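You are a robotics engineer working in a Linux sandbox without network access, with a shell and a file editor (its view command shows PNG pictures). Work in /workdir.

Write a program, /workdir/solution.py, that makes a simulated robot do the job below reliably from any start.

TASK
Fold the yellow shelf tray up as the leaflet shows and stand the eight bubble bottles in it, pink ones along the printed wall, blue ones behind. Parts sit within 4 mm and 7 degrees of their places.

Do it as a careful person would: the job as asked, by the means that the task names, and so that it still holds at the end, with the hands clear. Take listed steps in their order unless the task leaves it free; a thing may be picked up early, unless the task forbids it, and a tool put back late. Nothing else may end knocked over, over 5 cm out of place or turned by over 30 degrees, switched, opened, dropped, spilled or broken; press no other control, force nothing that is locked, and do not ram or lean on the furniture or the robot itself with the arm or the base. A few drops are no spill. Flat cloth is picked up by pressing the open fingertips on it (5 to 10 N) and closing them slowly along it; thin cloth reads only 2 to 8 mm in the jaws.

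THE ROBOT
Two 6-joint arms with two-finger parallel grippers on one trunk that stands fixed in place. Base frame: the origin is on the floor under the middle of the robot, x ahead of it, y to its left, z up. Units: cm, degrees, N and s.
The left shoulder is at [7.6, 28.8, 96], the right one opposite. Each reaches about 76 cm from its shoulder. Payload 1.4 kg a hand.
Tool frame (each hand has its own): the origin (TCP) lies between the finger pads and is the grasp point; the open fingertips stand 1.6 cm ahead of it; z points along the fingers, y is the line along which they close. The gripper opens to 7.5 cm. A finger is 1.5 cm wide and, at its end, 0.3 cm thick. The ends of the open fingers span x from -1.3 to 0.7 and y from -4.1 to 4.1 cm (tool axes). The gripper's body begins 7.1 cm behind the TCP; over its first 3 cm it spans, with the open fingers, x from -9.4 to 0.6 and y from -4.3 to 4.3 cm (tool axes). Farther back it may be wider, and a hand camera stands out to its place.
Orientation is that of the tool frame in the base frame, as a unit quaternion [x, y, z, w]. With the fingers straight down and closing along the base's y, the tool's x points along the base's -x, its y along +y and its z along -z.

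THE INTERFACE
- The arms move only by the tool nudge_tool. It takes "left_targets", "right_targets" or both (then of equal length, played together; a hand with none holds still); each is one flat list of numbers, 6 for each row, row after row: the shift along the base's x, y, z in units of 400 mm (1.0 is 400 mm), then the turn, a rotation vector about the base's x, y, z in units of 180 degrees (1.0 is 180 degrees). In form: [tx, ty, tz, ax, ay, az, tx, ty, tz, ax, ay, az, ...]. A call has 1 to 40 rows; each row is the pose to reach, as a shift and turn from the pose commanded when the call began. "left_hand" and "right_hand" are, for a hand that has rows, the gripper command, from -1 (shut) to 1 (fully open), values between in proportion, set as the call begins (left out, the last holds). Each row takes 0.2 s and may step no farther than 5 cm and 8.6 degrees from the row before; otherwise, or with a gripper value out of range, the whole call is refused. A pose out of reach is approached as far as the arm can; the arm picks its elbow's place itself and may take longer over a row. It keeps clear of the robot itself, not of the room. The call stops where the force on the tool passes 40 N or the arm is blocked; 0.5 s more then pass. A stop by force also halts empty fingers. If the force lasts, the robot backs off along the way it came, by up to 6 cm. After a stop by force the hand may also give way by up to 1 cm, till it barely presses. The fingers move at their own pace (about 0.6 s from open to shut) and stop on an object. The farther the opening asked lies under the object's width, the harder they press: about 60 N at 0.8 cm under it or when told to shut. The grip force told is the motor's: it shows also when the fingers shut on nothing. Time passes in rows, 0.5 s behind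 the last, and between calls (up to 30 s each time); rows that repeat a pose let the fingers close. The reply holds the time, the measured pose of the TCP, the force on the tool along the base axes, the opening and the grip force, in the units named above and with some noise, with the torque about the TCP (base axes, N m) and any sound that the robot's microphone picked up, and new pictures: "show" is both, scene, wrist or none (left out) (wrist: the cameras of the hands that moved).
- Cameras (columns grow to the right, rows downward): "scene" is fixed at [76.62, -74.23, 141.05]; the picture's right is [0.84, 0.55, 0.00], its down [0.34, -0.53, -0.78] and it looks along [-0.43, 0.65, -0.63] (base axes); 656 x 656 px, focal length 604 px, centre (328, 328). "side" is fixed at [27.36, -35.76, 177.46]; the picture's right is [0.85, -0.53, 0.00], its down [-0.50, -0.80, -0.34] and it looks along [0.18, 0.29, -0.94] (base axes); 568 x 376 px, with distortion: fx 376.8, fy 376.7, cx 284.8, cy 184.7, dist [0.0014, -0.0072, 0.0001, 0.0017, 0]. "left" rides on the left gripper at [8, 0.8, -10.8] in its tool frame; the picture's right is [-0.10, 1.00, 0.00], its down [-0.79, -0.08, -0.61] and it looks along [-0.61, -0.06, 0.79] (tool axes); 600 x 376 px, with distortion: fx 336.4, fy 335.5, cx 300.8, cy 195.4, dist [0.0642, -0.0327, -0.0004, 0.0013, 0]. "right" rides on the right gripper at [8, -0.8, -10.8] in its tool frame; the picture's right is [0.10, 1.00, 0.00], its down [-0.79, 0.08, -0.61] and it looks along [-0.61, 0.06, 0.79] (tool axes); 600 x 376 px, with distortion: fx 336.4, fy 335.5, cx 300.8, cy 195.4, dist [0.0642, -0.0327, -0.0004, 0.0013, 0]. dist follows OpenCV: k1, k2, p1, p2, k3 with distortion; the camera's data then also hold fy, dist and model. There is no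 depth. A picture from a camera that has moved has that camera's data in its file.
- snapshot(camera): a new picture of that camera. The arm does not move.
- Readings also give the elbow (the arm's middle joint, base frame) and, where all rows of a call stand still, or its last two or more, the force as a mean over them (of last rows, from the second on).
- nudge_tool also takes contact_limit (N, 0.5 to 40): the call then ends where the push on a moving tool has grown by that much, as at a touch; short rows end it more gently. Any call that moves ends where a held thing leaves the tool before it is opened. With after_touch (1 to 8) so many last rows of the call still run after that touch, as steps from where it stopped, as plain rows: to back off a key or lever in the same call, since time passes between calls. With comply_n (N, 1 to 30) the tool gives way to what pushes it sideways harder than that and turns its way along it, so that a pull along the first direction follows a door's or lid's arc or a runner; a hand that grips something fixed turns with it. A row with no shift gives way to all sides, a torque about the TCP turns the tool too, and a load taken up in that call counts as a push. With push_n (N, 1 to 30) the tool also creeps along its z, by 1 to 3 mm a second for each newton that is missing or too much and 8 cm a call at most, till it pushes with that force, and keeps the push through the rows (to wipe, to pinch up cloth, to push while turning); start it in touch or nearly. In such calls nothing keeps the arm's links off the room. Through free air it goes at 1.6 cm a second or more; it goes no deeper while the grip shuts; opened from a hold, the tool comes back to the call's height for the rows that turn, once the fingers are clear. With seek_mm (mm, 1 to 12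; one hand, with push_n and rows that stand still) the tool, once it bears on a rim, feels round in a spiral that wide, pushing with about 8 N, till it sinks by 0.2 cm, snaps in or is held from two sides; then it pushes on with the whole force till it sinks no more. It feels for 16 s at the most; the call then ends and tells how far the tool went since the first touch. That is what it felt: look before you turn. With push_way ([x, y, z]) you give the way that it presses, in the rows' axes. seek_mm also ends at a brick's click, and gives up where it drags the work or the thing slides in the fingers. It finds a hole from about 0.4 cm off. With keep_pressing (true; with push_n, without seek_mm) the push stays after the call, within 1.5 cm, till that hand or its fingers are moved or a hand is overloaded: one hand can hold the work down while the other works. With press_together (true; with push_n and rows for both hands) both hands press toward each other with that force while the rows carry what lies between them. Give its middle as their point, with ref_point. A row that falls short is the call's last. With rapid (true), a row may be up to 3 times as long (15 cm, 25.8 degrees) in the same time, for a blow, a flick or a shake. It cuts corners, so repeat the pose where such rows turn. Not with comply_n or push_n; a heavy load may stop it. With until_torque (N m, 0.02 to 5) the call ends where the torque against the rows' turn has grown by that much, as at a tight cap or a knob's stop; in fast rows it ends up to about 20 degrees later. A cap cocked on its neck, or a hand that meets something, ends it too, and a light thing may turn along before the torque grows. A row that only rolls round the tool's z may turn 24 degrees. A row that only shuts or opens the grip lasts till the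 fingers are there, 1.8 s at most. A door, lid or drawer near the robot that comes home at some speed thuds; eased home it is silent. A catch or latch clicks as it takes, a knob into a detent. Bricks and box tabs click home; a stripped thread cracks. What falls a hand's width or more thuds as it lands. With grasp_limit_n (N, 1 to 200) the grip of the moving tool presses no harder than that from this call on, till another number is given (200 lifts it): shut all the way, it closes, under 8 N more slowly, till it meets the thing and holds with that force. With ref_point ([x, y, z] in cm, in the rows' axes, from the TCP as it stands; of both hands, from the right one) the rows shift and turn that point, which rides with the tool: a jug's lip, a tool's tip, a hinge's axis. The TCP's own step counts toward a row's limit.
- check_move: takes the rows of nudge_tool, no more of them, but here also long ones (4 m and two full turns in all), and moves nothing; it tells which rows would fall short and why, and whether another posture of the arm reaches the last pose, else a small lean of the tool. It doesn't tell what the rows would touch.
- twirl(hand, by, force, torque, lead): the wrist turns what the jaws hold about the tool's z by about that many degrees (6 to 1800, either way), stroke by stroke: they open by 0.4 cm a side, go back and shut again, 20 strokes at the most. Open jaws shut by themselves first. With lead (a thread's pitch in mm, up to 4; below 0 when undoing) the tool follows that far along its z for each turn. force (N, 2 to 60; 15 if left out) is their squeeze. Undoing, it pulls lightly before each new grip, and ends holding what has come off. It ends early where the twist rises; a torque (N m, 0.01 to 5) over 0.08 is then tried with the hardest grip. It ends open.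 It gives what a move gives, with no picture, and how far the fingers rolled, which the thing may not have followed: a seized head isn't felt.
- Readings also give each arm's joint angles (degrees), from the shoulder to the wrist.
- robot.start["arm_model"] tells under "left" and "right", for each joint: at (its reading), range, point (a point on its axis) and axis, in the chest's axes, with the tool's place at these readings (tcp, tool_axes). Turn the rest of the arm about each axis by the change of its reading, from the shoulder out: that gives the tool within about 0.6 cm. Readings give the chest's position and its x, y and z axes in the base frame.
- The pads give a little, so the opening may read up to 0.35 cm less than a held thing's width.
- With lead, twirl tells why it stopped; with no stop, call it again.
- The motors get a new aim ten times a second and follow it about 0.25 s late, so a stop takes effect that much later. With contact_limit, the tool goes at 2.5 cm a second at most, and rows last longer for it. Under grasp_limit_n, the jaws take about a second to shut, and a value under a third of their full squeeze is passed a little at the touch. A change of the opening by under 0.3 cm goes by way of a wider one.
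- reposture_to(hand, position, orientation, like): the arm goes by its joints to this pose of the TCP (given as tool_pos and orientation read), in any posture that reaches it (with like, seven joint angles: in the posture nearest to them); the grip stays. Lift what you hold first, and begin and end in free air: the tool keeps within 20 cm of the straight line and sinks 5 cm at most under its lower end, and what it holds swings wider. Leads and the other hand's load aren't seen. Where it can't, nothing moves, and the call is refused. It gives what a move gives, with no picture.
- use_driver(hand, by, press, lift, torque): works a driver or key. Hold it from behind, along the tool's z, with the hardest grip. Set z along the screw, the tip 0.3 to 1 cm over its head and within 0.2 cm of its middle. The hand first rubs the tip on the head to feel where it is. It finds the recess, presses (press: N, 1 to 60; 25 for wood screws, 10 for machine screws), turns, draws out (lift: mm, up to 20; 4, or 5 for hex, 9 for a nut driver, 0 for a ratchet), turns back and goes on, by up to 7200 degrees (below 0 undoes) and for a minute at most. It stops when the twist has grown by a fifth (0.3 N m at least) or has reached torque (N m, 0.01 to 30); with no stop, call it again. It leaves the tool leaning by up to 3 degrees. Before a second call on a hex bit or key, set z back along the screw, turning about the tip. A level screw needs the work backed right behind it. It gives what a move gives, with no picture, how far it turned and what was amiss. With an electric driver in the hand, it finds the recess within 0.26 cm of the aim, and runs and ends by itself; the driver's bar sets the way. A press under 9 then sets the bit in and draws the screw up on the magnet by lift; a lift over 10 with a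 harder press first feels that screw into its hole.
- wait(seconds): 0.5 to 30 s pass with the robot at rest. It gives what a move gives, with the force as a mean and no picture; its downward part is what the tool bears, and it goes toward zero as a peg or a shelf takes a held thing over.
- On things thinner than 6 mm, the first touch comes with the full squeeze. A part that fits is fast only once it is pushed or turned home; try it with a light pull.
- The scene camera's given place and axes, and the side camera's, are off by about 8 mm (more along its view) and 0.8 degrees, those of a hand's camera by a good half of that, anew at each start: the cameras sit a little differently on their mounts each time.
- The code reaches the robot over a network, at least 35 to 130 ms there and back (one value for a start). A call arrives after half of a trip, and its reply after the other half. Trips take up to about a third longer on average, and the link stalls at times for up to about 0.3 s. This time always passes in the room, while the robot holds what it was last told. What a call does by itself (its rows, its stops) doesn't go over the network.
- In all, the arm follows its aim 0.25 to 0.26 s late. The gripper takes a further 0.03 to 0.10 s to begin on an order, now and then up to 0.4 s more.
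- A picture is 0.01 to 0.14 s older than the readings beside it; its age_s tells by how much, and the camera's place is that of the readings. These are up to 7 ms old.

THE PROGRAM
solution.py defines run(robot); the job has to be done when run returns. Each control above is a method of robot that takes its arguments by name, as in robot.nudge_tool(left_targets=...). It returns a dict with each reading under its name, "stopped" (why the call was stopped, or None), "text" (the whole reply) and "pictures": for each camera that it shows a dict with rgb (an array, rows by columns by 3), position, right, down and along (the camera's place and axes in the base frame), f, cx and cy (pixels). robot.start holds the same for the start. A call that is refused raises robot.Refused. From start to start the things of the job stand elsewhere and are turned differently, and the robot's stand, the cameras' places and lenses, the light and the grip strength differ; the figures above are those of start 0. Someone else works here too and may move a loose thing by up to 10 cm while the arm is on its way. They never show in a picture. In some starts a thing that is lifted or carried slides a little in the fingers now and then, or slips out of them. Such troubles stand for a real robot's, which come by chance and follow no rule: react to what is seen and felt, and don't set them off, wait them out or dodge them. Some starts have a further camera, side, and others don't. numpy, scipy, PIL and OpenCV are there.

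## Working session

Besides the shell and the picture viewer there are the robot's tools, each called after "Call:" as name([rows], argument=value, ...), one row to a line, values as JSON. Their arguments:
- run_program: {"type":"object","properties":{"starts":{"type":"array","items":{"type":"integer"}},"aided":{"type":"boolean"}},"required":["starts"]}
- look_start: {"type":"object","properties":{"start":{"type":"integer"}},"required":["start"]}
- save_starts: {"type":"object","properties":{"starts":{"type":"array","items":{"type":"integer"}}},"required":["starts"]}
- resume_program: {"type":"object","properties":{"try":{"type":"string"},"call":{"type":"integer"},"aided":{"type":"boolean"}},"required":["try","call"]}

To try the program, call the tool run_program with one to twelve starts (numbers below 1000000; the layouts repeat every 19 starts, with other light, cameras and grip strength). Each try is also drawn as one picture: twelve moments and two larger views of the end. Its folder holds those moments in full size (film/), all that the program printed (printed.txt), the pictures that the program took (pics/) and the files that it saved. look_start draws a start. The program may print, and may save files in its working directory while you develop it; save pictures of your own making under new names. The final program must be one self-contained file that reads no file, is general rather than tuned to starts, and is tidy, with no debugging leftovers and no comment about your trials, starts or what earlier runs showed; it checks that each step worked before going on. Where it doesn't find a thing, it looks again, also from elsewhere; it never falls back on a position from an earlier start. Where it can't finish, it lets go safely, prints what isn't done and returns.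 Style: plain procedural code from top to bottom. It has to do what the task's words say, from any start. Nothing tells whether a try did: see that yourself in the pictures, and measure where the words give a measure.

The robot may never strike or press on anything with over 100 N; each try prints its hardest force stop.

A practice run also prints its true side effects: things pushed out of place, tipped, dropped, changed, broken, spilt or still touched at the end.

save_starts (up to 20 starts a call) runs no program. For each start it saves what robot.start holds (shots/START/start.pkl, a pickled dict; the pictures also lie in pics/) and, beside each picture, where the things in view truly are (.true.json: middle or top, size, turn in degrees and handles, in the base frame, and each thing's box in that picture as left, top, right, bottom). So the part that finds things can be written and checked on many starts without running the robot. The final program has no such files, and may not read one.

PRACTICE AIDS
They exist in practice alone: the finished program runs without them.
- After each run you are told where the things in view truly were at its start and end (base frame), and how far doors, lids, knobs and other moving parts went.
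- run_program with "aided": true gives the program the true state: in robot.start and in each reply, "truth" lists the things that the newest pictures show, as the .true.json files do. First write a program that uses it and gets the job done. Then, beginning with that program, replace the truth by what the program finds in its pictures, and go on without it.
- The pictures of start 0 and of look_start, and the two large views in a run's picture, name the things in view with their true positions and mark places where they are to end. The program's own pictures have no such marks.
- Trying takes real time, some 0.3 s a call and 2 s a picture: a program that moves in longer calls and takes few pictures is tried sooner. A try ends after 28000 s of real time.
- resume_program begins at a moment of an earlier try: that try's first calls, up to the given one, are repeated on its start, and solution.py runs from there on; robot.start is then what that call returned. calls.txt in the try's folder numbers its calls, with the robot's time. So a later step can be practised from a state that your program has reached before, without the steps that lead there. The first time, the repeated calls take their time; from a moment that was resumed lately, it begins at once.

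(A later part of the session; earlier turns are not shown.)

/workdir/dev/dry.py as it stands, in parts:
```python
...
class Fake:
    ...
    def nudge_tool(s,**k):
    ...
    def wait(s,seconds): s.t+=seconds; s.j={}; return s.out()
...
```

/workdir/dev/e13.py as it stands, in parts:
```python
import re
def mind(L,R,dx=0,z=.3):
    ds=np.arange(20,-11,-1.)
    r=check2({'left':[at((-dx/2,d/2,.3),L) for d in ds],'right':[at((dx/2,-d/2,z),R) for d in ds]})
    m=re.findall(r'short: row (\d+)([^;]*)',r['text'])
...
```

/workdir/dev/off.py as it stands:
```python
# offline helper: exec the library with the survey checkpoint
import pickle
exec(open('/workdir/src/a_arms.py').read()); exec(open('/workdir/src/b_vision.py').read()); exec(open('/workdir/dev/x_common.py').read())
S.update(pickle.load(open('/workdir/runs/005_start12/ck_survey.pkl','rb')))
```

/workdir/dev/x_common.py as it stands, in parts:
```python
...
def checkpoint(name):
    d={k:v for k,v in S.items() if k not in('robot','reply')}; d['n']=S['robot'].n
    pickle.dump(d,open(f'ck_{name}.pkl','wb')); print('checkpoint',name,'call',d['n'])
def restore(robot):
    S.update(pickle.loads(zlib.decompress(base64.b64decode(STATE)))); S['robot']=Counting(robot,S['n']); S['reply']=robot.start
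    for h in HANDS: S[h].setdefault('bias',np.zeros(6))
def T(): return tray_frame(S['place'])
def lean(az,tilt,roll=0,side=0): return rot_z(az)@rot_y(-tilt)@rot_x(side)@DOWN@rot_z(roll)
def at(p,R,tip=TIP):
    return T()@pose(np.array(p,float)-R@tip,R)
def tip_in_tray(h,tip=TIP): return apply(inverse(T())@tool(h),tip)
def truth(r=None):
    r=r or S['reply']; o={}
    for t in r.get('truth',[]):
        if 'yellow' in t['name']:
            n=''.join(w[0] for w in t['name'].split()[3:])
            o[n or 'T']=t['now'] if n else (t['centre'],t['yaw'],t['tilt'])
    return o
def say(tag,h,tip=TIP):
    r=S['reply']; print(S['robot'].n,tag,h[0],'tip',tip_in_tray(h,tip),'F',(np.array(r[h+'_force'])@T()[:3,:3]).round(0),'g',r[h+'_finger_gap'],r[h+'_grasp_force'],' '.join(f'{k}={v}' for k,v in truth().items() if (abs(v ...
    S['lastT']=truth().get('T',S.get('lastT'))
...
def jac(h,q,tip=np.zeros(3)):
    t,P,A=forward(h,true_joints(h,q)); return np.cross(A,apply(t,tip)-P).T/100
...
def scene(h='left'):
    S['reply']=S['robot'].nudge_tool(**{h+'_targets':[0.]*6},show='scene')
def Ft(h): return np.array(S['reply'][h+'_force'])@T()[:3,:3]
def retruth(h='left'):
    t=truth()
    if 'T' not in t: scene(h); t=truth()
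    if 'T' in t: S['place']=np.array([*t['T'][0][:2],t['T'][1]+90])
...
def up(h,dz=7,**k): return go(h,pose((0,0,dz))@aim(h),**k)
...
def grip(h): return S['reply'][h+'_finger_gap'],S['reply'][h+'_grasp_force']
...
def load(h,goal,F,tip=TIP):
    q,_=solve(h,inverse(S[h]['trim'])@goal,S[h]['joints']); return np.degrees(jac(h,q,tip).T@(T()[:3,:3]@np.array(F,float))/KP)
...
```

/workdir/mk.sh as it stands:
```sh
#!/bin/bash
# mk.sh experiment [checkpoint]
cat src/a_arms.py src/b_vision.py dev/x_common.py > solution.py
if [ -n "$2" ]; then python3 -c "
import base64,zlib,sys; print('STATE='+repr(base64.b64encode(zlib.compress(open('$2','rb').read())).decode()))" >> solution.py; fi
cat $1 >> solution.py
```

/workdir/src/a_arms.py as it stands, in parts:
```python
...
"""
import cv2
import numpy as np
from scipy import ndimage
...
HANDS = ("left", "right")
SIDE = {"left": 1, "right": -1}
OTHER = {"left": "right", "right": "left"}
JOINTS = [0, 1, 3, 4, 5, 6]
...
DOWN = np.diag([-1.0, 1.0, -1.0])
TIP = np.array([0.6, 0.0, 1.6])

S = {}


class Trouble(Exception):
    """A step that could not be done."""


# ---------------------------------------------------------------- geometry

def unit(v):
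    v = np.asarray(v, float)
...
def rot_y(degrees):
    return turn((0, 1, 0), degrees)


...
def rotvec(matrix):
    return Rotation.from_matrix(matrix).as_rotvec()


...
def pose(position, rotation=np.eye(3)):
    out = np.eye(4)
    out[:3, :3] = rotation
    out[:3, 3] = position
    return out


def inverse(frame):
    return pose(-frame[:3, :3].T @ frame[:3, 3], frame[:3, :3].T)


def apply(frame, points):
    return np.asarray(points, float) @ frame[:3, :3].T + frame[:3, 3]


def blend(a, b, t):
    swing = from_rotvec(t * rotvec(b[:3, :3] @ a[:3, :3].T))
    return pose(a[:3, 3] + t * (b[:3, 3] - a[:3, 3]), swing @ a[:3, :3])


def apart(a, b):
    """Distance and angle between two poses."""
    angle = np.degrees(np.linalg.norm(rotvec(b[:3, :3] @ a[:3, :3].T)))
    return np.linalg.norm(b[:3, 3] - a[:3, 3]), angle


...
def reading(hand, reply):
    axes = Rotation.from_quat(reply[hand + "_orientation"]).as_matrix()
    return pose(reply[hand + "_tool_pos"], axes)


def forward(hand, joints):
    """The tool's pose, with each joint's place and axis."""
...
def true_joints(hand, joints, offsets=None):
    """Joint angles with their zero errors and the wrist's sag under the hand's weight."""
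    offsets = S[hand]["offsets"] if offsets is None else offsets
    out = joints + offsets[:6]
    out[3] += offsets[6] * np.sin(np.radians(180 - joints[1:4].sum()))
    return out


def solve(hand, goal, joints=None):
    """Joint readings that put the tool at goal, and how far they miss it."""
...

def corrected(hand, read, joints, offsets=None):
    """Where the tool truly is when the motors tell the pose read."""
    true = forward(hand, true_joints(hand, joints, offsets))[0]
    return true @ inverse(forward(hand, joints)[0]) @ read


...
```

```bash
cd /workdir && ls runs/*/ck_*; for r in 031 032 033 034 035; do echo == $r; cut -c1-260 runs/${r}_start12/printed.txt | head -12; done
```

```text
runs/005_start12/ck_front.pkl
runs/005_start12/ck_held.pkl
runs/005_start12/ck_survey.pkl
runs/016_start12/ck_under.pkl
runs/020_start12/ck_inner.pkl
runs/020_start12/ck_underend.pkl
runs/024_start12/ck_under.pkl
runs/025_start12/ck_under.pkl
runs/027_start12/ck_underend.pkl
runs/028_start12/ck_underend.pkl
runs/036_start12/ck_back.pkl
runs/036_start12/ck_prised.pkl
runs/037_start12/ck_back.pkl
runs/037_start12/ck_prised.pkl
runs/042_start12/ck_prised.pkl
runs/042_start12/ck_prised2.pkl
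runs/044_start12/ck_squeezed.pkl
== 031
[0.6  3.75 1.6 ] [-3.55  0.13 -2.09]
fw push 1 touch [-11.24  -0.23] 9.0 ease -0.13 5.0 pushed [-10.3   -0.17] [-4. -2.  2.] 4.0:0.5/-4 8.0:1.5/-2 16:1.4/-0 ([41.3, 5.9, 74.1], -96.0, 0)
fw push 2 touch [-11.42  -0.26] 13.0 ease -0.18 8.0 pushed [-10.04  -0.16] [-7. -2.  1.] 4.0:1.6/-5 8.0:2.4/-4 16:1.2/0 ([41.5, 5.8, 74.1], -96.0, 0)
fw push 2 touch [-11.4   -0.25] 8.0 ease -0.15 6.0 pushed [-9.96 -0.18] [-7. -1.  2.] 4.0:0.5/-5 8.0:1.1/-4 16:1.3/0 ([41.6, 5.8, 74.1], -95.0, 0)
fw push 3 touch [-11.44  -0.26] 12.0 ease -0.19 6.0 pushed [-9.86  0.  ] [-11.  -2.   8.] 4.0:4.0/-8 8.0:3.8/-5 16:1.3/-2 ([42.0, 5.6, 74.1], -93.0, 0)
fw push 3 touch [-11.38  -0.24] 11.0 ease -0.18 6.0 pushed [-9.83 -0.  ] [-9. -3.  7.] 4.0:4.2/-8 8.0:4.1/-7 16:1.3/-3 ([42.4, 5.4, 74.1], -91.0, 0)
[ 0.6  -3.75  1.6 ] [ 3.55  0.13 -2.09]
bw push 1 touch [11.25 -0.25] 6.0 ease -0.16 3.0 pushed [10.65 -0.18] [5. 1. 2.] 4.0:0.1/4 8.0:0.9/5 16:1.3/3 ([42.3, 5.5, 74.2], -91.0, 0)
bw push 2 touch [11.2  -0.24] 2.0 ease -0.14 3.0 pushed [10.2  -0.16] [ 7.  1. -0.] 4.0:1.6/6 8.0:1.8/5 16:3.2/6 ([42.3, 5.4, 74.5], -91.0, 3)
bw push 2 touch [11.22 -0.25] 4.0 ease -0.19 4.0 pushed [10.21 -0.1 ] [ 7.  1. -1.] 4.0:1.6/7 8.0:2.0/6 16:3.0/5 ([42.3, 5.4, 74.4], -91.0, 3)
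bw push 3 touch [11.15 -0.24] 4.0 ease -0.1 0.0 pushed [10.07  0.12] [10. -0. -0.] 4.0:4.3/8 8.0:4.3/8 16:4.3/11 ([42.3, 5.4, 74.5], -91.0, 4)
bw push 3 touch [11.19 -0.27] 4.0 ease -0.2 5.0 pushed [9.97 0.06] [ 9. -0.  0.] 4.0:4.0/7 8.0:4.0/5 16:4.0/8 ([42.3, 5.4, 74.5], -91.0, 4)
== 032
bw S 7 P 14 (6.1, 7.3) (6.1, 6.9) [ 2. -0. 16.] | 1.6/6/6.1/c-4.3/16 3.7/6/6.1/c-4.1/18 6.4/5/6.1/c-4.2/18 0.2/0/5.33/c-3.0/19 
bw S 10 P 22 (6.1, 4.1) (6.03, 7.1) [ 0. -1. 23.] | 1.3/6/6.03/c-3.4/22 3.2/6/5.99/c-3.4/23 6.0/6/5.99/c-3.9/23 8.7/11/5.99/c-3.7/25 10.8/10/5.96/c-3.9/25   STOP call 47 stopped in row 4 (right hand): the force on the tool passed its limit at 40 N (the reading
0.1/0/4.11/c-2.9/8 
bw S 14 P 28 (6.18, 3.8) (6.1, 13.3) [-0. -2. 30.] | 0.8/13/6.07/c-3.1/30 3.8/13/6.07/c-3.2/29 6.2/12/6.07/c-3.8/28 8.6/12/6.07/c-3.8/30 10.9/11/6.07/c-4.0/30 12.7/10/6.03/c-4.1/32 0.1/0/4.59/c-1.8/32 
bw S 18 P 28 (6.1, 4.4) (6.1, 15.2) [ 1. -3. 30.] | 1.3/15/6.1/c-3.1/29 3.6/15/6.07/c-3.3/30 6.2/14/6.07/c-3.5/30 8.6/16/6.07/c-3.3/30 11.0/16/6.03/c-3.8/32 13.6/15/6.03/c-3.9/32 17.5/15/5.96/c-3.8/33 20.2/12/5.14/c-3.0/29 
bw S 10 P 22 (6.22, 4.7) (6.1, 6.3) [ 2. -1. 28.] | 6.2/7/6.07/c-3.2/28 8.3/6/6.07/c-3.3/28 11.2/10/6.07/c-3.5/28 13.4/11/6.03/c-3.7/28 16.0/9/6.03/c-3.9/28 18.5/8/5.99/c-4.0/28 22.7/6/5.99/c-4.2/28 26.7/11/5.92/c-3.8/29 
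bw S 14 P 28 (6.22, 4.3) (5.22, 16.5) [ 3. -3. 30.] | 10.6/16/5.22/c-2.6/29 13.0/16/5.22/c-2.5/29 14.9/15/5.22/c-2.6/31 17.1/14/5.22/c-3.1/30 19.1/14/5.18/c-3.2/31 21.5/13/5.18/c-3.2/32 24.4/12/5.14/c-3.2/33 28.1/11/5.14/c-3.3/33 
bw S 5 P 22 (6.22, 4.9) (6.22, 5.2) [ 2. -2. 29.] | 10.1/5/6.22/c-3.2/28 12.5/4/6.18/c-3.3/29 15.3/3/6.18/c-3.4/27 15.7/12/5.62/c-2.8/27 12.4/10/4.77/c-2.3/27 9.2/0/2.74/c-1.5/28 
bw S 5 P 22 (5.74, 5.8) (5.74, 5.5) [ 1. -3. 27.] | 10.5/5/5.74/c-3.1/27 12.7/5/5.74/c-3.1/28 15.2/4/5.7/c-3.3/28 17.8/4/5.7/c-3.4/28 16.1/11/5.07/c-2.8/28 8.9/0/3.77/c-1.9/27 
== 033
left hand would fall short: row 4, 5, 6 (row 4: the arm would meet the other arm; short by 0.5 cm and 0.0 degrees; another posture of the arm reaches the last pose)
right hand would fall short: row 5, 6 (row 5: the arm would meet the other arm; short by 1.0 cm and 0.0 degrees; another posture of the arm reaches the last pose)
{'stopped': None, 'left hand would fall short': 'row 4, 5, 6 (row 4: the arm would meet the other arm; short by 0.5 cm and 0.0 degrees; another posture of the arm reaches the last pose)', 'right hand would fall short': 'row 5, 6 (row 5: the arm would meet the 
[ 0.    0.34 -0.94]
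== 034
az0 t15 10 ['ok', 'ok', 'ok', 'ok'] 64
az0 t15 20 ['1', 'ok', 'ok', 'ok'] 71
az0 t15 30 ['-5', 'ok', 'ok', 'ok'] 66
az0 t15 40 ['-9', '-8', 'ok', 'ok'] 58
az90 10 ['ok', 'ok', 'ok', 'ok'] 44
az90 20 ['11', '8', 'ok', '1'] 55
az90 30 ['ok', 'ok', 'ok', 'ok'] 64
az90 40 ['-2', 'ok', '-6', 'ok'] 54
az45 10 ['ok', '10', 'ok', 'ok'] 62
az45 20 ['8', 'ok', '4', 'ok'] 67
az45 30 ['ok', 'ok', 'ok', 'ok'] 54
az45 40 ['ok', '1', '-4', '-7'] 44
== 035
every row is in reach
az0 t15 10 ['ok', 'ok', 'ok', 'ok'] 64
az0 t15 20 ['1', 'ok', 'ok', 'ok'] 71
az0 t15 30 ['-5', 'ok', 'ok', 'ok'] 66
az0 t15 40 ['-9', '-8', 'ok', 'ok'] 58
az90 10 ['ok', 'ok', 'ok', 'ok'] 44
az90 20 ['11', '8', 'ok', '1'] 55
az90 30 ['ok', 'ok', 'ok', 'ok'] 64
az90 40 ['-2', 'ok', '-6', 'ok'] 54
az45 10 ['ok', '10', 'ok', 'ok'] 62
az45 20 ['8', 'ok', '4', 'ok'] 67
az45 30 ['ok', 'ok', 'ok', 'ok'] 54
```

```bash
cd /workdir && cat > dev/t.py <<'E'
exec(open('/workdir/dev/off.py').read())
def comp(h,R,p,F,tip=TIP):
    g=at(p,R,tip); S[h]['joints']=solve(h,g)[0]; b=load(h,g,F,tip); J=T()[:3,:3].T@jac(h,S[h]['joints'],tip)*100
    print(h,F,'bias',b,'big',J[:,:3]@np.radians(b[:3]),'wrist',J[:,3:]@np.radians(b[3:]))
comp('left',lean(0,15,0,-28),(0,1,.3),(0,0,-21))
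comp('left',lean(0,15,0,-28),(0,1,.3),(6,0,0))
comp('right',rot_y(7)@lean(90,40),(10.35,-1.5,0),(-16,0,-4))
comp('left',rot_y(-7)@lean(-90,40),(-10.35,1.5,0),(18,-7,-15))
comp('right',rot_y(8)@lean(90,28),(10.35,-4,0),(-14,0,-4))
comp('right',rot_y(-8)@lean(90,28),(-10.35,-1,0),(8,0,-4))
comp('right',lean(90,22),(7,-4,0),(0,0,-20))
E
python3 dev/t.py
```

```text
left (0, 0, -21) bias [ 0.    1.12  0.63  4.09  7.83 -2.73] big [-0.85  0.24 -1.  ] wrist [-0.59  2.68 -1.49]
left (6, 0, 0) bias [-0.16 -0.17 -0.33 -6.04  2.11 -0.21] big [0.35 0.03 0.24] wrist [ 2.68 -0.1   0.17]
right (-16, 0, -4) bias [ 0.88  0.7   0.71 14.92 -7.59  4.41] big [-1.12  0.29 -1.03] wrist [-7.1  -1.86 -0.38]
left (18, -7, -15) bias [ -0.21   0.04  -0.82 -14.92   7.18  -4.6 ] big [ 0.66 -0.16  0.26] wrist [ 7.26 -0.55  1.41]
right (-14, 0, -4) bias [ 0.72  0.63  0.52 13.21 -6.5   3.82] big [-0.82  0.27 -0.83] wrist [-6.41 -1.76  0.18]
right (8, 0, -4) bias [-0.44  0.11 -0.08 -2.77  6.08 -2.11] big [ 0.31 -0.15 -0.05] wrist [2.47 0.09 0.45]
right (0, 0, -20) bias [0.   1.39 0.75 2.92 1.54 0.  ] big [-0.74 -0.63 -1.59] wrist [-0.67 -1.23 -0.21]
```

```bash
cd /workdir && python3 - <<'E'
s=open('src/a_arms.py').read()
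s=s.replace('''TIP = np.array([0.6, 0.0, 1.6])
''','''TIP = np.array([0.6, 0.0, 1.6])
SERVO_GAIN = np.array([400.0, 420, 420, 13, 12, 10])
FLEX_SHARE = np.array([0.3, 0.3, 0.3, 0.13, 0.13, 0.13])
''')
s=s.replace('''class Trouble(Exception):
    """A step that could not be done."""
''','''class Trouble(Exception):
    """A step that could not be done."""


class Halted(Trouble):
    """A move that the robot cut short."""
''')
i=s.index('def corrected(');
s=s[:i]+'''def corrected(hand, read, joints, offsets=None, bias=0.0):
    """Where the tool truly is when the motors tell the pose read."""
    true = forward(hand, true_joints(hand, joints - FLEX_SHARE * bias, offsets))[0]
    return true @ inverse(forward(hand, joints)[0]) @ read


def tool(hand):
    joints = np.array(S["reply"][hand + "_joint angles"])[JOINTS]
    return S[hand]["trim"] @ corrected(hand, reading(hand, S["reply"]), joints, bias=S[hand]["bias"])


def aim(hand):
    """Where the tool was last told to be."""
    return S[hand]["trim"] @ forward(hand, true_joints(hand, S[hand]["joints"]))[0]


def joints_now(hand):
    """The joint angles, refined on the finer reading of the tool's pose."""
    joints = np.array(S["reply"][hand + "_joint angles"])[JOINTS]
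    return solve(hand, inverse(S[hand]["trim"]) @ tool(hand), joints)[0]


def bias_for(hand, goal, force, point=TIP):
    """The joint offsets with which the soft joints exert a force (base axes) at a point of the tool."""
    joints = solve(hand, inverse(S[hand]["trim"]) @ goal, S[hand]["joints"])[0]
    frame, points, axes = forward(hand, true_joints(hand, joints))
    torques = np.cross(axes, apply(frame, point) - points) @ force / 100
    return np.degrees(torques / SERVO_GAIN) / (1 - FLEX_SHARE)


def line(start, goal, step=3.0, swing=6.5):
    distance, angle = apart(start, goal)
    count = max(1, int(np.ceil(distance / step)), int(np.ceil(angle / swing)))
    return [blend(start, goal, (i + 1) / count) for i in range(count)]


def through(hand, goals, step=3.0, swing=6.5):
    path = [aim(hand)]
    for goal in goals:
        path += line(path[-1], goal, step, swing)
    return path[1:]


def play(paths, grips=None, hold=0, biases=None, **options):
    """Run the hands through their lists of poses, while their biases fade to the new ones."""
    count, commands = 0, {}
    for hand, path in paths.items():
        arm, commands[hand] = S[hand], []
        joints, bias = arm["joints"], (biases or {}).get(hand, np.zeros(6))
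        steps = max(len(path), int(np.abs(bias - arm["bias"]).max() / 2) + 1)
        for i in range(steps):
            goal = path[(i + 1) * len(path) // steps - 1] if (i + 1) * len(path) >= steps else aim(hand)
            joints, miss = solve(hand, inverse(arm["trim"]) @ goal, joints)
            if miss > 0.3:
                raise Trouble(f"the {hand} arm cannot reach {goal[:3, 3].round(1)}")
            now = arm["bias"] + (bias - arm["bias"]) * (i + 1) / steps
            commands[hand].append((forward(hand, joints + now)[0], joints, now))
        count = max(count, steps + hold)
    for hand, gap in (grips or {}).items():
        options[hand + "_hand"] = float(np.clip(gap / 3.75 - 1, -1, 1))
    for first in range(0, count, 40):
        rows = {hand: (rows + rows[-1:] * count)[first:min(count, first + 40)] for hand, rows in commands.items()}
        for hand in rows:
            base = S[hand]["command"]
            options[hand + "_targets"] = [
                float(value) for row, _, _ in rows[hand]
                for value in np.r_[(row[:3, 3] - base[:3, 3]) / 40,
                                   rotvec(row[:3, :3] @ base[:3, :3].T) / np.pi]]
        reply = S["reply"] = S["robot"].nudge_tool(**options)
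        short = re.search(r"out of reach.*?row (\\d+)", reply["text"])
        for hand in rows:
            arm = S[hand]
            arm["command"], arm["joints"], arm["bias"] = rows[hand][int(short[1]) - 1 if short else -1]
        if reply["stopped"]:
            for hand in HANDS:
                if hand in rows or f"({hand} hand)" in reply["stopped"]:
                    S[hand]["bias"] = np.zeros(6)
                    S[hand]["command"], S[hand]["joints"] = reading(hand, reply), joints_now(hand)
        if reply["stopped"] or short:
            raise Halted(reply["stopped"] or "a pose was out of reach")


def go(hand, *goals, step=3.0, swing=6.5, gap=None, bias=None, **options):
    grips = None if gap is None else {hand: gap}
    biases = None if bias is None else {hand: bias}
    play({hand: through(hand, goals, step, swing)}, grips, biases=biases, **options)
'''
s=s.replace('import cv2\n','import re\n\nimport cv2\n')
open('src/a_arms.py','w').write(s)
s=open('dev/x_common.py').read()
s+='''
def load(h,goal,F,tip=TIP): return bias_for(h,goal,T()[:3,:3]@np.array(F,float),tip)
def press(h,R,tip,F,shift=(0,0,0),hold=1,**k):
    g=at(tip_in_tray(h,tip)+shift,R,tip); go(h,g,bias=load(h,g,F,tip),hold=hold,**k)
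def push(h,p,R,tip,F,hold=1,step=.4,**k):
    g=at(p,R,tip); go(h,g,bias=load(h,g,F,tip),hold=hold,step=step,**k)
def hold(h,p,R,F=(0,0,-16),gap=0,tip=TIP):
    go(h,at((*p,9),R,tip),at((*p,1.2),R,tip),gap=gap,grasp_limit_n=200)
    push(h,(*p,.3),R,tip,(0,0,-9)); press(h,R,tip,F)
def guard(f):
    def run(robot):
        try: f(robot)
        except Trouble as e: print('TROUBLE',e)
    return run
'''
open('dev/x_common.py','w').write(s)
E
cat > dev/e21.py <<'E'
def st(tag,h,key,tip): print(f' {tag}: {truth().get(key)} {tip_in_tray(h,tip)} {Ft(h).round()} g{grip(h)} H{Ft(OTHER[h]).round()}',truth().get('T',[[0]])[0][:2],truth().get('T',[0,0])[1])
def hybrid(h,sx,y,key,t=8,P=17,Sq=11,bs=(-3,-6,-9,-12,-14),gap=7.2,tilt=26):
    R=lambda b: rot_y(b*sx)@lean(-90*SIDE[h],tilt); O=np.array([.6,np.sign(R(0)[0,1]*sx)*gap/2,1.6]); I=O*[1,-1,1]
    go(h,at((sx*11,y,5),R(0),O),at((sx*11,y,.7),R(5),O),gap=gap,hold=1)
    push(h,(sx*11,y,0),R(5),O,(0,0,-3)); st('down',h,key,O)
    press(h,R(5),O,(-sx*t/2,0,-2),shift=(-sx*.6,0,0)); st('touch',h,key,O)
    press(h,R(3),O,(-sx*t,0,-4)); st('push',h,key,O)
    p=tip_in_tray(h,I); push(h,(p[0],p[1],.3),R(1),I,(-sx*t,0,-P*.7),swing=1); st('land',h,key,I)
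    press(h,R(0),I,(-sx*t,0,-P),gap=0,grasp_limit_n=Sq,hold=6); st('grip',h,key,I)
    for b in bs:
        I=I*[1,0,1]+[0,np.sign(I[1])*grip(h)[0]/2,0]
        press(h,R(b),I,(-sx*t,0,-P),swing=1.2); st(b,h,key,I)
        if grip(h)[1]<2: break
    else: wait(6); st('wait',h,key,I)
    p=tip_in_tray(h,I); push(h,p,R(4),I,(0,0,-3),swing=3); go(h,pose((0,0,1))@aim(h),gap=7.5,hold=1); up(h,4); print('rest',truth().get(key))
@guard
def run(robot):
    restore(robot); scene(); h='right'; RH=lean(0,15,0,-25)
    hold('left',(0,1.5),RH,(3,0,-16)); say('hold','left')
    hybrid(h,1,-6,'bw'); checkpoint('one')
    press('left',RH,TIP,(-3,0,-16))
    hybrid(h,-1,-6,'fw'); checkpoint('two')
E
./mk.sh dev/e21.py runs/005_start12/ck_survey.pkl; python3 dev/dry.py 2>&1 | tail -5
```

```text
dry ok 15 s
```

Call:
resume_program(try="005_start12", call=19, aided=true)

```text
start 12: the program ran to its end; ended at 78 s after 28 calls; force stops 0; side effects: shelf tray is still touched; picture: runs/046_start12/film.png
truly, at the start (base frame, cm): yellow shelf tray middle [41.3, 5.9, 74.1], turned -96.0 degrees; small bubble bottle middle [30.9, 36.8, 79.9], turned -14.0 degrees; small bubble bottle middle [32.9, -22.4, 79.9], turned -9.0 degrees; small bubble bottle middle [32.3, 43.9, 79.9], turned 5.0 degrees; small bubble bottle middle [36.4, -37.4, 79.9], turned 78.0 degrees; small bubble bottle middle [43.8, -26.0, 79.9], turned 88.0 degrees; small bubble bottle middle [38.5, 32.4, 79.9], turned 24.0 degrees; small bubble bottle middle [57.7, -31.5, 79.9], turned -5.0 degrees; small bubble bottle middle [56.7, 45.2, 79.9], turned 160.0 degrees; yellow shelf tray left front ear middle [35.0, 19.3, 74.1], turned to -0.0 degrees (shut 90.0, open 0.0); yellow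 shelf tray right front ear middle [32.2, -5.7, 74.1], turned to 0.0 degrees (shut 90.0, open 0.0); yellow shelf tray right inner wall middle [39.2, -12.5, 74.1], turned to -0.0 degrees (shut 90.0, open 0.0); yellow shelf tray right wall top middle [39.5, -9.8, 74.1], turned to -0.0 degrees (shut 90.0, open 0.0); yellow shelf tray left outer wall middle [42.8, 18.9, 74.1], turned to 0.0 degrees (shut 90.0, open 0.0); yellow shelf tray left wall top middle [43.1, 21.6, 74.1], turned to -0.0 degrees (shut 90.0, open 0.0); yellow shelf tray right outer wall middle [39.8, -7.0, 74.1], turned to 0.0 degrees (shut 90.0, open 0.0)
truly, at the end (base frame, cm): yellow shelf tray middle [42.2, 6.2, 74.1], turned -92.0 degrees; small bubble bottle middle [30.9, 36.8, 79.9], turned -14.0 degrees; small bubble bottle middle [32.9, -22.4, 79.9], turned -9.0 degrees; small bubble bottle middle [32.3, 43.9, 79.9], turned 5.0 degrees; small bubble bottle middle [36.4, -37.4, 79.9], turned 78.0 degrees; small bubble bottle middle [43.8, -26.0, 79.9], turned 88.0 degrees; small bubble bottle middle [38.5, 32.4, 79.9], turned 24.0 degrees; small bubble bottle middle [57.7, -31.5, 79.9], turned -5.0 degrees; small bubble bottle middle [56.7, 45.2, 79.9], turned 160.0 degrees; yellow shelf tray front wall middle [34.3, 6.5, 74.1], turned to 0.0 degrees (shut 90.0, open 0.0); yellow shelf tray right front ear middle [34.1, -6.1, 74.2], turned to 0.2 degrees (shut 90.0, open 0.0); yellow shelf tray back wall middle [50.1, 6.0, 74.2], turned to 0.2 degrees (shut 90.0, open 0.0); yellow shelf tray right outer wall middle [41.9, -6.8, 74.2], turned to 0.2 degrees (shut 90.0, open 0.0); yellow shelf tray left outer wall middle [42.6, 19.2, 74.2], turned to 1.0 degrees (shut 90.0, open 0.0);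 yellow shelf tray right wall top middle [41.8, -9.5, 74.2], turned to -0.0 degrees (shut 90.0, open 0.0); yellow shelf tray left front ear middle [34.8, 19.0, 74.2], turned to 0.1 degrees (shut 90.0, open 0.0)
truly, parts that move: yellow shelf tray left front ear turns from 90 (shut) to 0 (open) degrees: -0 at the start, -0 to 0.1 on the way, 0.1 at the end; yellow shelf tray right front ear turns from 90 (shut) to 0 (open) degrees: 0 at the start, 0 to 0.2 on the way, 0.2 at the end; yellow shelf tray right inner wall turns from 90 (shut) to 0 (open) degrees: -0 at the start, -0 to -0 on the way, -0 at the end; yellow shelf tray right wall top turns from 90 (shut) to 0 (open) degrees: -0 at the start, -0 to -0 on the way, -0 at the end; yellow shelf tray left outer wall turns from 90 (shut) to 0 (open) degrees: 0 at the start, 0 to 1 on the way, 1 at the end; yellow shelf tray left wall top turns from 90 (shut) to 0 (open) degrees: -0 at the start, -0 to -0 on the way, -0 at the end; yellow shelf tray right outer wall turns from 90 (shut) to 0 (open) degrees: 0 at the start, 0 to 0.3 on the way, 0.2 at the end; yellow shelf tray left inner wall turns from 90 (shut) to 0 (open) degrees: -0 at the start, -0 to -0 on the way, -0 at the end
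23 hold l tip [-0.59  2.06  0.23] F [-1. -1. 17.] g 0.0 44.1 T=([41.3, 5.9, 74.1], -96.0, 0)
 down: 0.0 [10.81 -6.28 -0.01] [-0.  0.  1.] g(7.22, 0.0) H[-3. -1. 15.] [41.3, 5.9] -96.0
 touch: 0.0 [10.25 -6.25 -0.08] [5. 2. 2.] g(7.22, 1.5) H[-3.  0. 17.] [41.3, 5.9] -96.0
 push: -0.0 [10.23 -6.19  0.02] [10. -0.  5.] g(7.25, 4.2) H[-2. -1. 17.] [41.2, 6.0] -97.0
 land: -0.0 [ 3.05 -6.23  0.23] [ 8.  1. 12.] g(7.25, 2.9) H[-3. -1. 16.] [41.2, 6.0] -97.0
 grip: 1.3 [ 2.97 -6.27  0.19] [ 9. -0. 15.] g(7.1, 11.0) H[-3. -1. 16.] [41.2, 6.0] -97.0
 -3: 5.4 [ 3.   -6.28  0.21] [10.  1. 17.] g(7.1, 10.4) H[-3. -1. 16.] [41.2, 6.0] -97.0
 -6: 9.7 [ 3.   -6.26  0.19] [11.  2. 15.] g(7.07, 9.2) H[-3. -1. 17.] [41.2, 6.0] -97.0
 -9: 13.3 [ 3.01 -6.27  0.25] [11.  1. 16.] g(7.07, 7.4) H[-3. -1. 17.] [41.2, 6.0] -97.0
 -12: 0.0 [ 0.59 -6.38 -0.05] [ 3.  1. 19.] g(1.66, 0.1) H[-2. -1. 14.] [41.2, 6.0] -97.0
rest 0.1
checkpoint one call 36
 down: 0.0 [-11.27  -6.47  -0.12] [-2. -2.  4.] g(7.07, 0.2) H[ 3. -2. 15.] [41.4, 6.0] -96.0
 touch: 0.0 [-10.47  -6.71  -0.17] [-4. -1.  1.] g(7.1, 1.7) H[ 3. -2. 14.] [41.5, 6.0] -96.0
 push: 0.1 [-9.7  -6.91 -0.22] [-8. -3.  3.] g(7.1, 2.9) H[ 5. -1. 13.] [42.1, 6.2] -93.0
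 land: 0.1 [-1.95 -7.55  0.27] [-5. -2.  4.] g(7.1, 1.4) H[ 3. -0. 15.] [42.3, 6.2] -92.0
 grip: 0.1 [-1.76 -7.76  0.24] [-6.  3. 11.] g(6.96, 9.4) H[ 4. -0. 14.] [42.3, 6.2] -92.0
 -3: -0.0 [-0.76 -7.96  0.22] [-3.  1.  8.] g(5.22, 0.8) H[ 3. -1. 15.] [42.3, 6.2] -92.0
rest 0.0
checkpoint two call 47
```

```bash
cd /workdir && cat > dev/e21.py <<'E'
def st(tag,h,key,tip): print(f' {tag}:{truth().get(key)}/{grip(h)[1]:.0f}/{grip(h)[0]}/{Ft(h)[0]:.0f},{Ft(h)[2]:.0f}',end='')
def hybrid(h,sx,y,key,bs,t=8,P=19,Sq=12,gap=7.2,tilt=26,w=6):
    R=lambda b: rot_y(b*sx)@lean(-90*SIDE[h],tilt); O=np.array([.6,np.sign(R(0)[0,1]*sx)*gap/2,1.6]); I=O*[1,-1,1]
    go(h,at((sx*11,y,3),R(2),O),at((sx*11,y,.7),R(5),O),gap=gap,hold=1)
    push(h,(sx*11,y,0),R(5),O,(0,0,-3))
    press(h,R(5),O,(-sx*4,0,-2),shift=(-sx*.6,0,0)); st('touch',h,key,O)
    p=tip_in_tray(h,I); push(h,(p[0],p[1],.2),R(2),I,(-sx*4,0,-P*.7),swing=1); st('land',h,key,I)
    press(h,R(1),I,(-sx*t,0,-P))
    press(h,R(0),I,(-sx*t,0,-P),gap=0,grasp_limit_n=Sq,hold=6); st('grip',h,key,I)
    for i,b in enumerate(bs):
        I=I*[1,0,1]+[0,np.sign(I[1])*grip(h)[0]/2,0]
        press(h,R(b),I,(-sx*t,0,-P),swing=1.2,gap=0,grasp_limit_n=Sq+.3*(1-i%2)); st(b,h,key,I)
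        if grip(h)[1]<2: break
    else: wait(w); st('wait',h,key,I)
    p=tip_in_tray(h,I); push(h,p,R(3),I,(0,0,-5),swing=2,gap=7.5); go(h,pose((0,0,1))@aim(h),hold=1); up(h,2); print(' rest',truth().get(key),truth().get('T')); retruth(h)
@guard
def run(robot):
    restore(robot); scene(); h='right'; RH=lean(0,15,0,-25)
    hold('left',(0,1.5),RH,(3,0,-16)); say('hold','left')
    for sx,key in ((1,'bw'),(-1,'fw')):
        press('left',RH,TIP,(3*sx,0,-16))
        hybrid(h,sx,-6,key,(-3,-6),w=2)
        hybrid(h,sx,-6,key,(-4,-8,-11,-14))
        hybrid(h,sx,-6,key,(-6,-12,-16,-20,-24)); checkpoint(key)
E
./mk.sh dev/e21.py runs/005_start12/ck_survey.pkl; python3 dev/dry.py 2>&1 | tail -5
```

```text
dry ok 59 s
```

Call:
resume_program(try="005_start12", call=19, aided=true)

```text
start 12: the program ran to its end; ended at 152 s after 76 calls; force stops 0; side effects: shelf tray is still touched; picture: runs/047_start12/film.png
truly, at the start (base frame, cm): yellow shelf tray middle [41.3, 5.9, 74.1], turned -96.0 degrees; small bubble bottle middle [30.9, 36.8, 79.9], turned -14.0 degrees; small bubble bottle middle [32.9, -22.4, 79.9], turned -9.0 degrees; small bubble bottle middle [32.3, 43.9, 79.9], turned 5.0 degrees; small bubble bottle middle [36.4, -37.4, 79.9], turned 78.0 degrees; small bubble bottle middle [43.8, -26.0, 79.9], turned 88.0 degrees; small bubble bottle middle [38.5, 32.4, 79.9], turned 24.0 degrees; small bubble bottle middle [57.7, -31.5, 79.9], turned -5.0 degrees; small bubble bottle middle [56.7, 45.2, 79.9], turned 160.0 degrees; yellow shelf tray left front ear middle [35.0, 19.3, 74.1], turned to -0.0 degrees (shut 90.0, open 0.0); yellow shelf tray right front ear middle [32.2, -5.7, 74.1], turned to 0.0 degrees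 (shut 90.0, open 0.0); yellow shelf tray right inner wall middle [39.2, -12.5, 74.1], turned to -0.0 degrees (shut 90.0, open 0.0); yellow shelf tray right wall top middle [39.5, -9.8, 74.1], turned to -0.0 degrees (shut 90.0, open 0.0); yellow shelf tray left outer wall middle [42.8, 18.9, 74.1], turned to 0.0 degrees (shut 90.0, open 0.0); yellow shelf tray left wall top middle [43.1, 21.6, 74.1], turned to -0.0 degrees (shut 90.0, open 0.0); yellow shelf tray right outer wall middle [39.8, -7.0, 74.1], turned to 0.0 degrees (shut 90.0, open 0.0)
truly, at the end (base frame, cm): yellow shelf tray middle [41.3, 6.0, 74.1], turned -96.0 degrees; small bubble bottle middle [30.9, 36.8, 79.9], turned -14.0 degrees; small bubble bottle middle [32.9, -22.4, 79.9], turned -9.0 degrees; small bubble bottle middle [32.3, 43.9, 79.9], turned 5.0 degrees; small bubble bottle middle [36.4, -37.4, 79.9], turned 78.0 degrees; small bubble bottle middle [43.8, -26.0, 79.9], turned 88.0 degrees; small bubble bottle middle [38.5, 32.4, 79.9], turned 24.0 degrees; small bubble bottle middle [57.7, -31.5, 79.9], turned -5.0 degrees; small bubble bottle middle [56.7, 45.2, 79.9], turned 160.0 degrees; yellow shelf tray right front ear middle [32.2, -5.6, 74.2], turned to 0.0 degrees (shut 90.0, open 0.0); yellow shelf tray front wall middle [33.4, 6.9, 74.3], turned to 2.4 degrees (shut 90.0, open 0.0); yellow shelf tray back wall middle [49.2, 5.1, 74.1], turned to 0.0 degrees (shut 90.0, open 0.0); yellow shelf tray right outer wall middle [39.9, -6.9, 74.2], turned to 0.0 degrees (shut 90.0, open 0.0); yellow shelf tray left outer wall middle [42.7, 18.9, 74.2], turned to 0.1 degrees (shut 90.0, open 0.0); yellow shelf tray right wall top middle [39.5, -9.7, 74.2], turned to -0.0 degrees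 (shut 90.0, open 0.0); yellow shelf tray left front ear middle [35.0, 19.3, 74.2], turned to 0.0 degrees (shut 90.0, open 0.0)
truly, parts that move: yellow shelf tray left front ear turns from 90 (shut) to 0 (open) degrees: -0 at the start, -0 to -0 on the way, 0 at the end; yellow shelf tray right front ear turns from 90 (shut) to 0 (open) degrees: 0 at the start, 0 to 0 on the way, 0 at the end; yellow shelf tray right inner wall turns from 90 (shut) to 0 (open) degrees: -0 at the start, -0 to -0 on the way, -0 at the end; yellow shelf tray right wall top turns from 90 (shut) to 0 (open) degrees: -0 at the start, -0 to -0 on the way, -0 at the end; yellow shelf tray left outer wall turns from 90 (shut) to 0 (open) degrees: 0 at the start, 0 to 0.1 on the way, 0.1 at the end; yellow shelf tray left wall top turns from 90 (shut) to 0 (open) degrees: -0 at the start, -0 to -0 on the way, -0 at the end; yellow shelf tray right outer wall turns from 90 (shut) to 0 (open) degrees: 0 at the start, 0 to 0 on the way, 0 at the end; yellow shelf tray left inner wall turns from 90 (shut) to 0 (open) degrees: -0 at the start, -0 to -0 on the way, -0 at the end
23 hold l tip [-0.53  2.08  0.23] F [-1. -1. 17.] g 0.0 44.1 T=([41.3, 5.9, 74.1], -96.0, 0)
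 touch:0.0/1/7.22/3,2 land:-0.0/0/7.22/2,15 grip:1.6/13/7.1/9,18 -3:5.7/12/7.1/10,18 -6:10.1/11/7.07/11,17 wait:10.4/11/7.07/10,19 rest 0.0 ([41.3, 5.9, 74.1], -97.0, 0)
 touch:-0.0/2/7.1/5,2 land:0.0/0/7.07/2,14 grip:1.5/8/6.99/9,19 -4:7.1/11/6.99/11,20 -8:12.4/9/6.96/11,17 -11:0.0/0/3.29/5,16 rest 0.0 ([41.3, 6.0, 74.1], -97.0, 0)
 touch:-0.0/2/7.1/7,2 land:-0.0/0/7.07/3,14 grip:1.8/11/6.96/10,17 -6:9.6/9/6.96/11,18 -12:0.1/0/1.48/2,18 rest -0.0 ([41.2, 6.0, 74.1], -97.0, 0)
checkpoint bw call 59
 touch:0.0/1/7.33/-3,2 land:0.0/0/7.29/-0,11 grip:2.1/13/7.18/-9,16 -3:5.9/12/7.18/-10,16 -6:10.8/9/7.14/-10,17 wait:10.8/10/7.14/-10,17 rest 0.0 ([41.3, 6.0, 74.1], -97.0, 0)
 touch:0.0/2/7.22/-4,4 land:0.0/0/7.18/1,12 grip:1.7/10/7.07/-10,15 -4:7.8/9/7.07/-10,17 -8:13.3/11/6.81/-10,17 -11:16.8/10/6.77/-10,16 -14:0.6/0/1.15/-2,9 rest 0.6 ([41.3, 6.0, 74.1], -97.0, 0)
 touch:0.6/2/7.1/-5,1 land:0.2/0/7.07/-0,10 grip:3.0/11/6.99/-10,17 -6:2.3/0/4.22/-6,11 rest 2.4 ([41.3, 6.0, 74.1], -96.0, 0)
checkpoint fw call 95
```

```bash
cd /workdir && python3 - <<'E'
s=open('dev/e21.py').read()
s=s.replace("p=tip_in_tray(h,I); push(h,p,R(3),I,(0,0,-5),swing=2,gap=7.5);","p=tip_in_tray(h,I); push(h,p,R(.5),I,(-sx*t/2,0,-P),swing=1.5); st('back',h,key,I); push(h,p,R(2),I,(0,0,-5),swing=2,gap=7.5);")
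s=s[:s.index('@guard')]+'''@guard
def run(robot):
    restore(robot); scene(); h='right'; RH=lean(0,15,0,-25)
    hold('left',(0,1.5),RH,(3,0,-16)); say('hold','left')
    hybrid(h,1,-6,'bw',(-3,-6),w=4)
    hybrid(h,1,-6,'bw',(-4,-8,-11,-14,-17)); checkpoint('bw')
    up('left',3); hold('left',(0,7),lean(0,15,0,-32),(-2,0,-16))
    hybrid(h,-1,-6,'fw',(-4,-8,-11,-14,-17),tilt=1)
    hybrid(h,-1,-6,'fw',(-4,-8,-11,-14,-17),tilt=10); checkpoint('fw')
'''
open('dev/e21.py','w').write(s)
E
./mk.sh dev/e21.py runs/005_start12/ck_survey.pkl; python3 dev/dry.py 2>&1 | tail -5
```

```text
dry ok 46 s
```

Call:
resume_program(try="005_start12", call=19, aided=true)

```text
start 12: the program ran to its end; ended at 127 s after 59 calls; force stops 0; side effects: shelf tray is still touched; picture: runs/048_start12/film.png
truly, at the start (base frame, cm): yellow shelf tray middle [41.3, 5.9, 74.1], turned -96.0 degrees; small bubble bottle middle [30.9, 36.8, 79.9], turned -14.0 degrees; small bubble bottle middle [32.9, -22.4, 79.9], turned -9.0 degrees; small bubble bottle middle [32.3, 43.9, 79.9], turned 5.0 degrees; small bubble bottle middle [36.4, -37.4, 79.9], turned 78.0 degrees; small bubble bottle middle [43.8, -26.0, 79.9], turned 88.0 degrees; small bubble bottle middle [38.5, 32.4, 79.9], turned 24.0 degrees; small bubble bottle middle [57.7, -31.5, 79.9], turned -5.0 degrees; small bubble bottle middle [56.7, 45.2, 79.9], turned 160.0 degrees; yellow shelf tray left front ear middle [35.0, 19.3, 74.1], turned to -0.0 degrees (shut 90.0, open 0.0); yellow shelf tray right front ear middle [32.2, -5.7, 74.1], turned to 0.0 degrees (shut 90.0, open 0.0); yellow shelf tray right inner wall middle [39.2, -12.5, 74.1], turned to -0.0 degrees (shut 90.0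, open 0.0); yellow shelf tray right wall top middle [39.5, -9.8, 74.1], turned to -0.0 degrees (shut 90.0, open 0.0); yellow shelf tray left outer wall middle [42.8, 18.9, 74.1], turned to 0.0 degrees (shut 90.0, open 0.0); yellow shelf tray left wall top middle [43.1, 21.6, 74.1], turned to -0.0 degrees (shut 90.0, open 0.0); yellow shelf tray right outer wall middle [39.8, -7.0, 74.1], turned to 0.0 degrees (shut 90.0, open 0.0)
truly, at the end (base frame, cm): yellow shelf tray middle [41.2, 6.0, 74.1], turned -97.0 degrees; small bubble bottle middle [30.9, 36.8, 79.9], turned -14.0 degrees; small bubble bottle middle [32.9, -22.4, 79.9], turned -9.0 degrees; small bubble bottle middle [32.3, 43.9, 79.9], turned 5.0 degrees; small bubble bottle middle [36.4, -37.4, 79.9], turned 78.0 degrees; small bubble bottle middle [43.8, -26.0, 79.9], turned 88.0 degrees; small bubble bottle middle [38.5, 32.4, 79.9], turned 24.0 degrees; small bubble bottle middle [57.7, -31.5, 79.9], turned -5.0 degrees; small bubble bottle middle [56.7, 45.2, 79.9], turned 160.0 degrees; yellow shelf tray left outer wall middle [42.8, 18.9, 74.2], turned to 0.2 degrees (shut 90.0, open 0.0); yellow shelf tray left wall top middle [43.1, 21.7, 74.2], turned to -0.0 degrees (shut 90.0, open 0.0); yellow shelf tray right front ear middle [31.9, -5.5, 74.2], turned to 0.2 degrees (shut 90.0, open 0.0); yellow shelf tray right outer wall middle [39.5, -6.9, 74.2], turned to 0.7 degrees (shut 90.0, open 0.0); yellow shelf tray front wall middle [33.3, 7.0, 74.2], turned to 0.1 degrees (shut 90.0, open 0.0); yellow shelf tray left back ear middle [50.4, 17.5, 74.5], turned to 0.0 degrees (shut 90.0, open 0.0); yellow shelf tray left front ear middle [35.0, 19.4, 74.2], turned to 0.3 degrees (shut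 90.0, open 0.0)
truly, parts that move: yellow shelf tray left front ear turns from 90 (shut) to 0 (open) degrees: -0 at the start, -0 to 0.3 on the way, 0.3 at the end; yellow shelf tray right front ear turns from 90 (shut) to 0 (open) degrees: 0 at the start, 0 to 0.2 on the way, 0.2 at the end; yellow shelf tray right inner wall turns from 90 (shut) to 0 (open) degrees: -0 at the start, -0 to -0 on the way, -0 at the end; yellow shelf tray right wall top turns from 90 (shut) to 0 (open) degrees: -0 at the start, -0 to -0 on the way, -0 at the end; yellow shelf tray left outer wall turns from 90 (shut) to 0 (open) degrees: 0 at the start, 0 to 0.2 on the way, 0.2 at the end; yellow shelf tray left wall top turns from 90 (shut) to 0 (open) degrees: -0 at the start, -0 to -0 on the way, -0 at the end; yellow shelf tray right outer wall turns from 90 (shut) to 0 (open) degrees: 0 at the start, 0 to 0.7 on the way, 0.7 at the end; yellow shelf tray left inner wall turns from 90 (shut) to 0 (open) degrees: -0 at the start, -0 to -0 on the way, -0 at the end
23 hold l tip [-0.57  2.04  0.23] F [-1. -1. 17.] g 0.0 44.1 T=([41.3, 5.9, 74.1], -96.0, 0)
 touch:-0.0/2/7.22/6,3 land:-0.0/1/7.22/3,15 grip:1.9/11/7.1/10,18 -3:5.8/10/7.1/10,18 -6:9.9/9/7.07/11,17 wait:9.9/9/7.07/9,19 back:1.6/11/7.1/3,20 rest 1.4 ([41.3, 5.9, 74.1], -97.0, 0)
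 touch:1.3/2/7.22/5,4 land:1.1/1/7.22/2,15 grip:2.5/14/7.14/10,17 -4:7.9/12/7.1/12,18 -8:13.7/10/7.07/11,17 -11:18.0/7/7.03/12,18 -14:22.6/12/6.7/12,17 -17:26.3/8/6.66/11,20 wait:26.3/8/6.66/10,19 back:3.4/8/6.66/2,17 rest 9.4 ([41.2, 6.0, 74.1], -97.0, 0)
checkpoint bw call 52
 touch:-0.0/1/7.18/-3,4 land:-0.1/0/7.14/-0,16 grip:-0.0/4/4.96/-6,17 -4:0.0/0/2.48/-7,16 back:0.1/9/0.0/-1,18 rest 0.0 ([41.2, 6.0, 74.1], -97.0, 0)
 touch:0.0/0/7.18/0,-1 land:-0.1/0/7.18/0,15 grip:-0.0/2/4.85/-6,15 -4:0.0/0/1.89/-4,12 back:0.1/37/0.0/-1,18 rest 0.1 ([41.2, 6.0, 74.1], -97.0, 0)
checkpoint fw call 78
```

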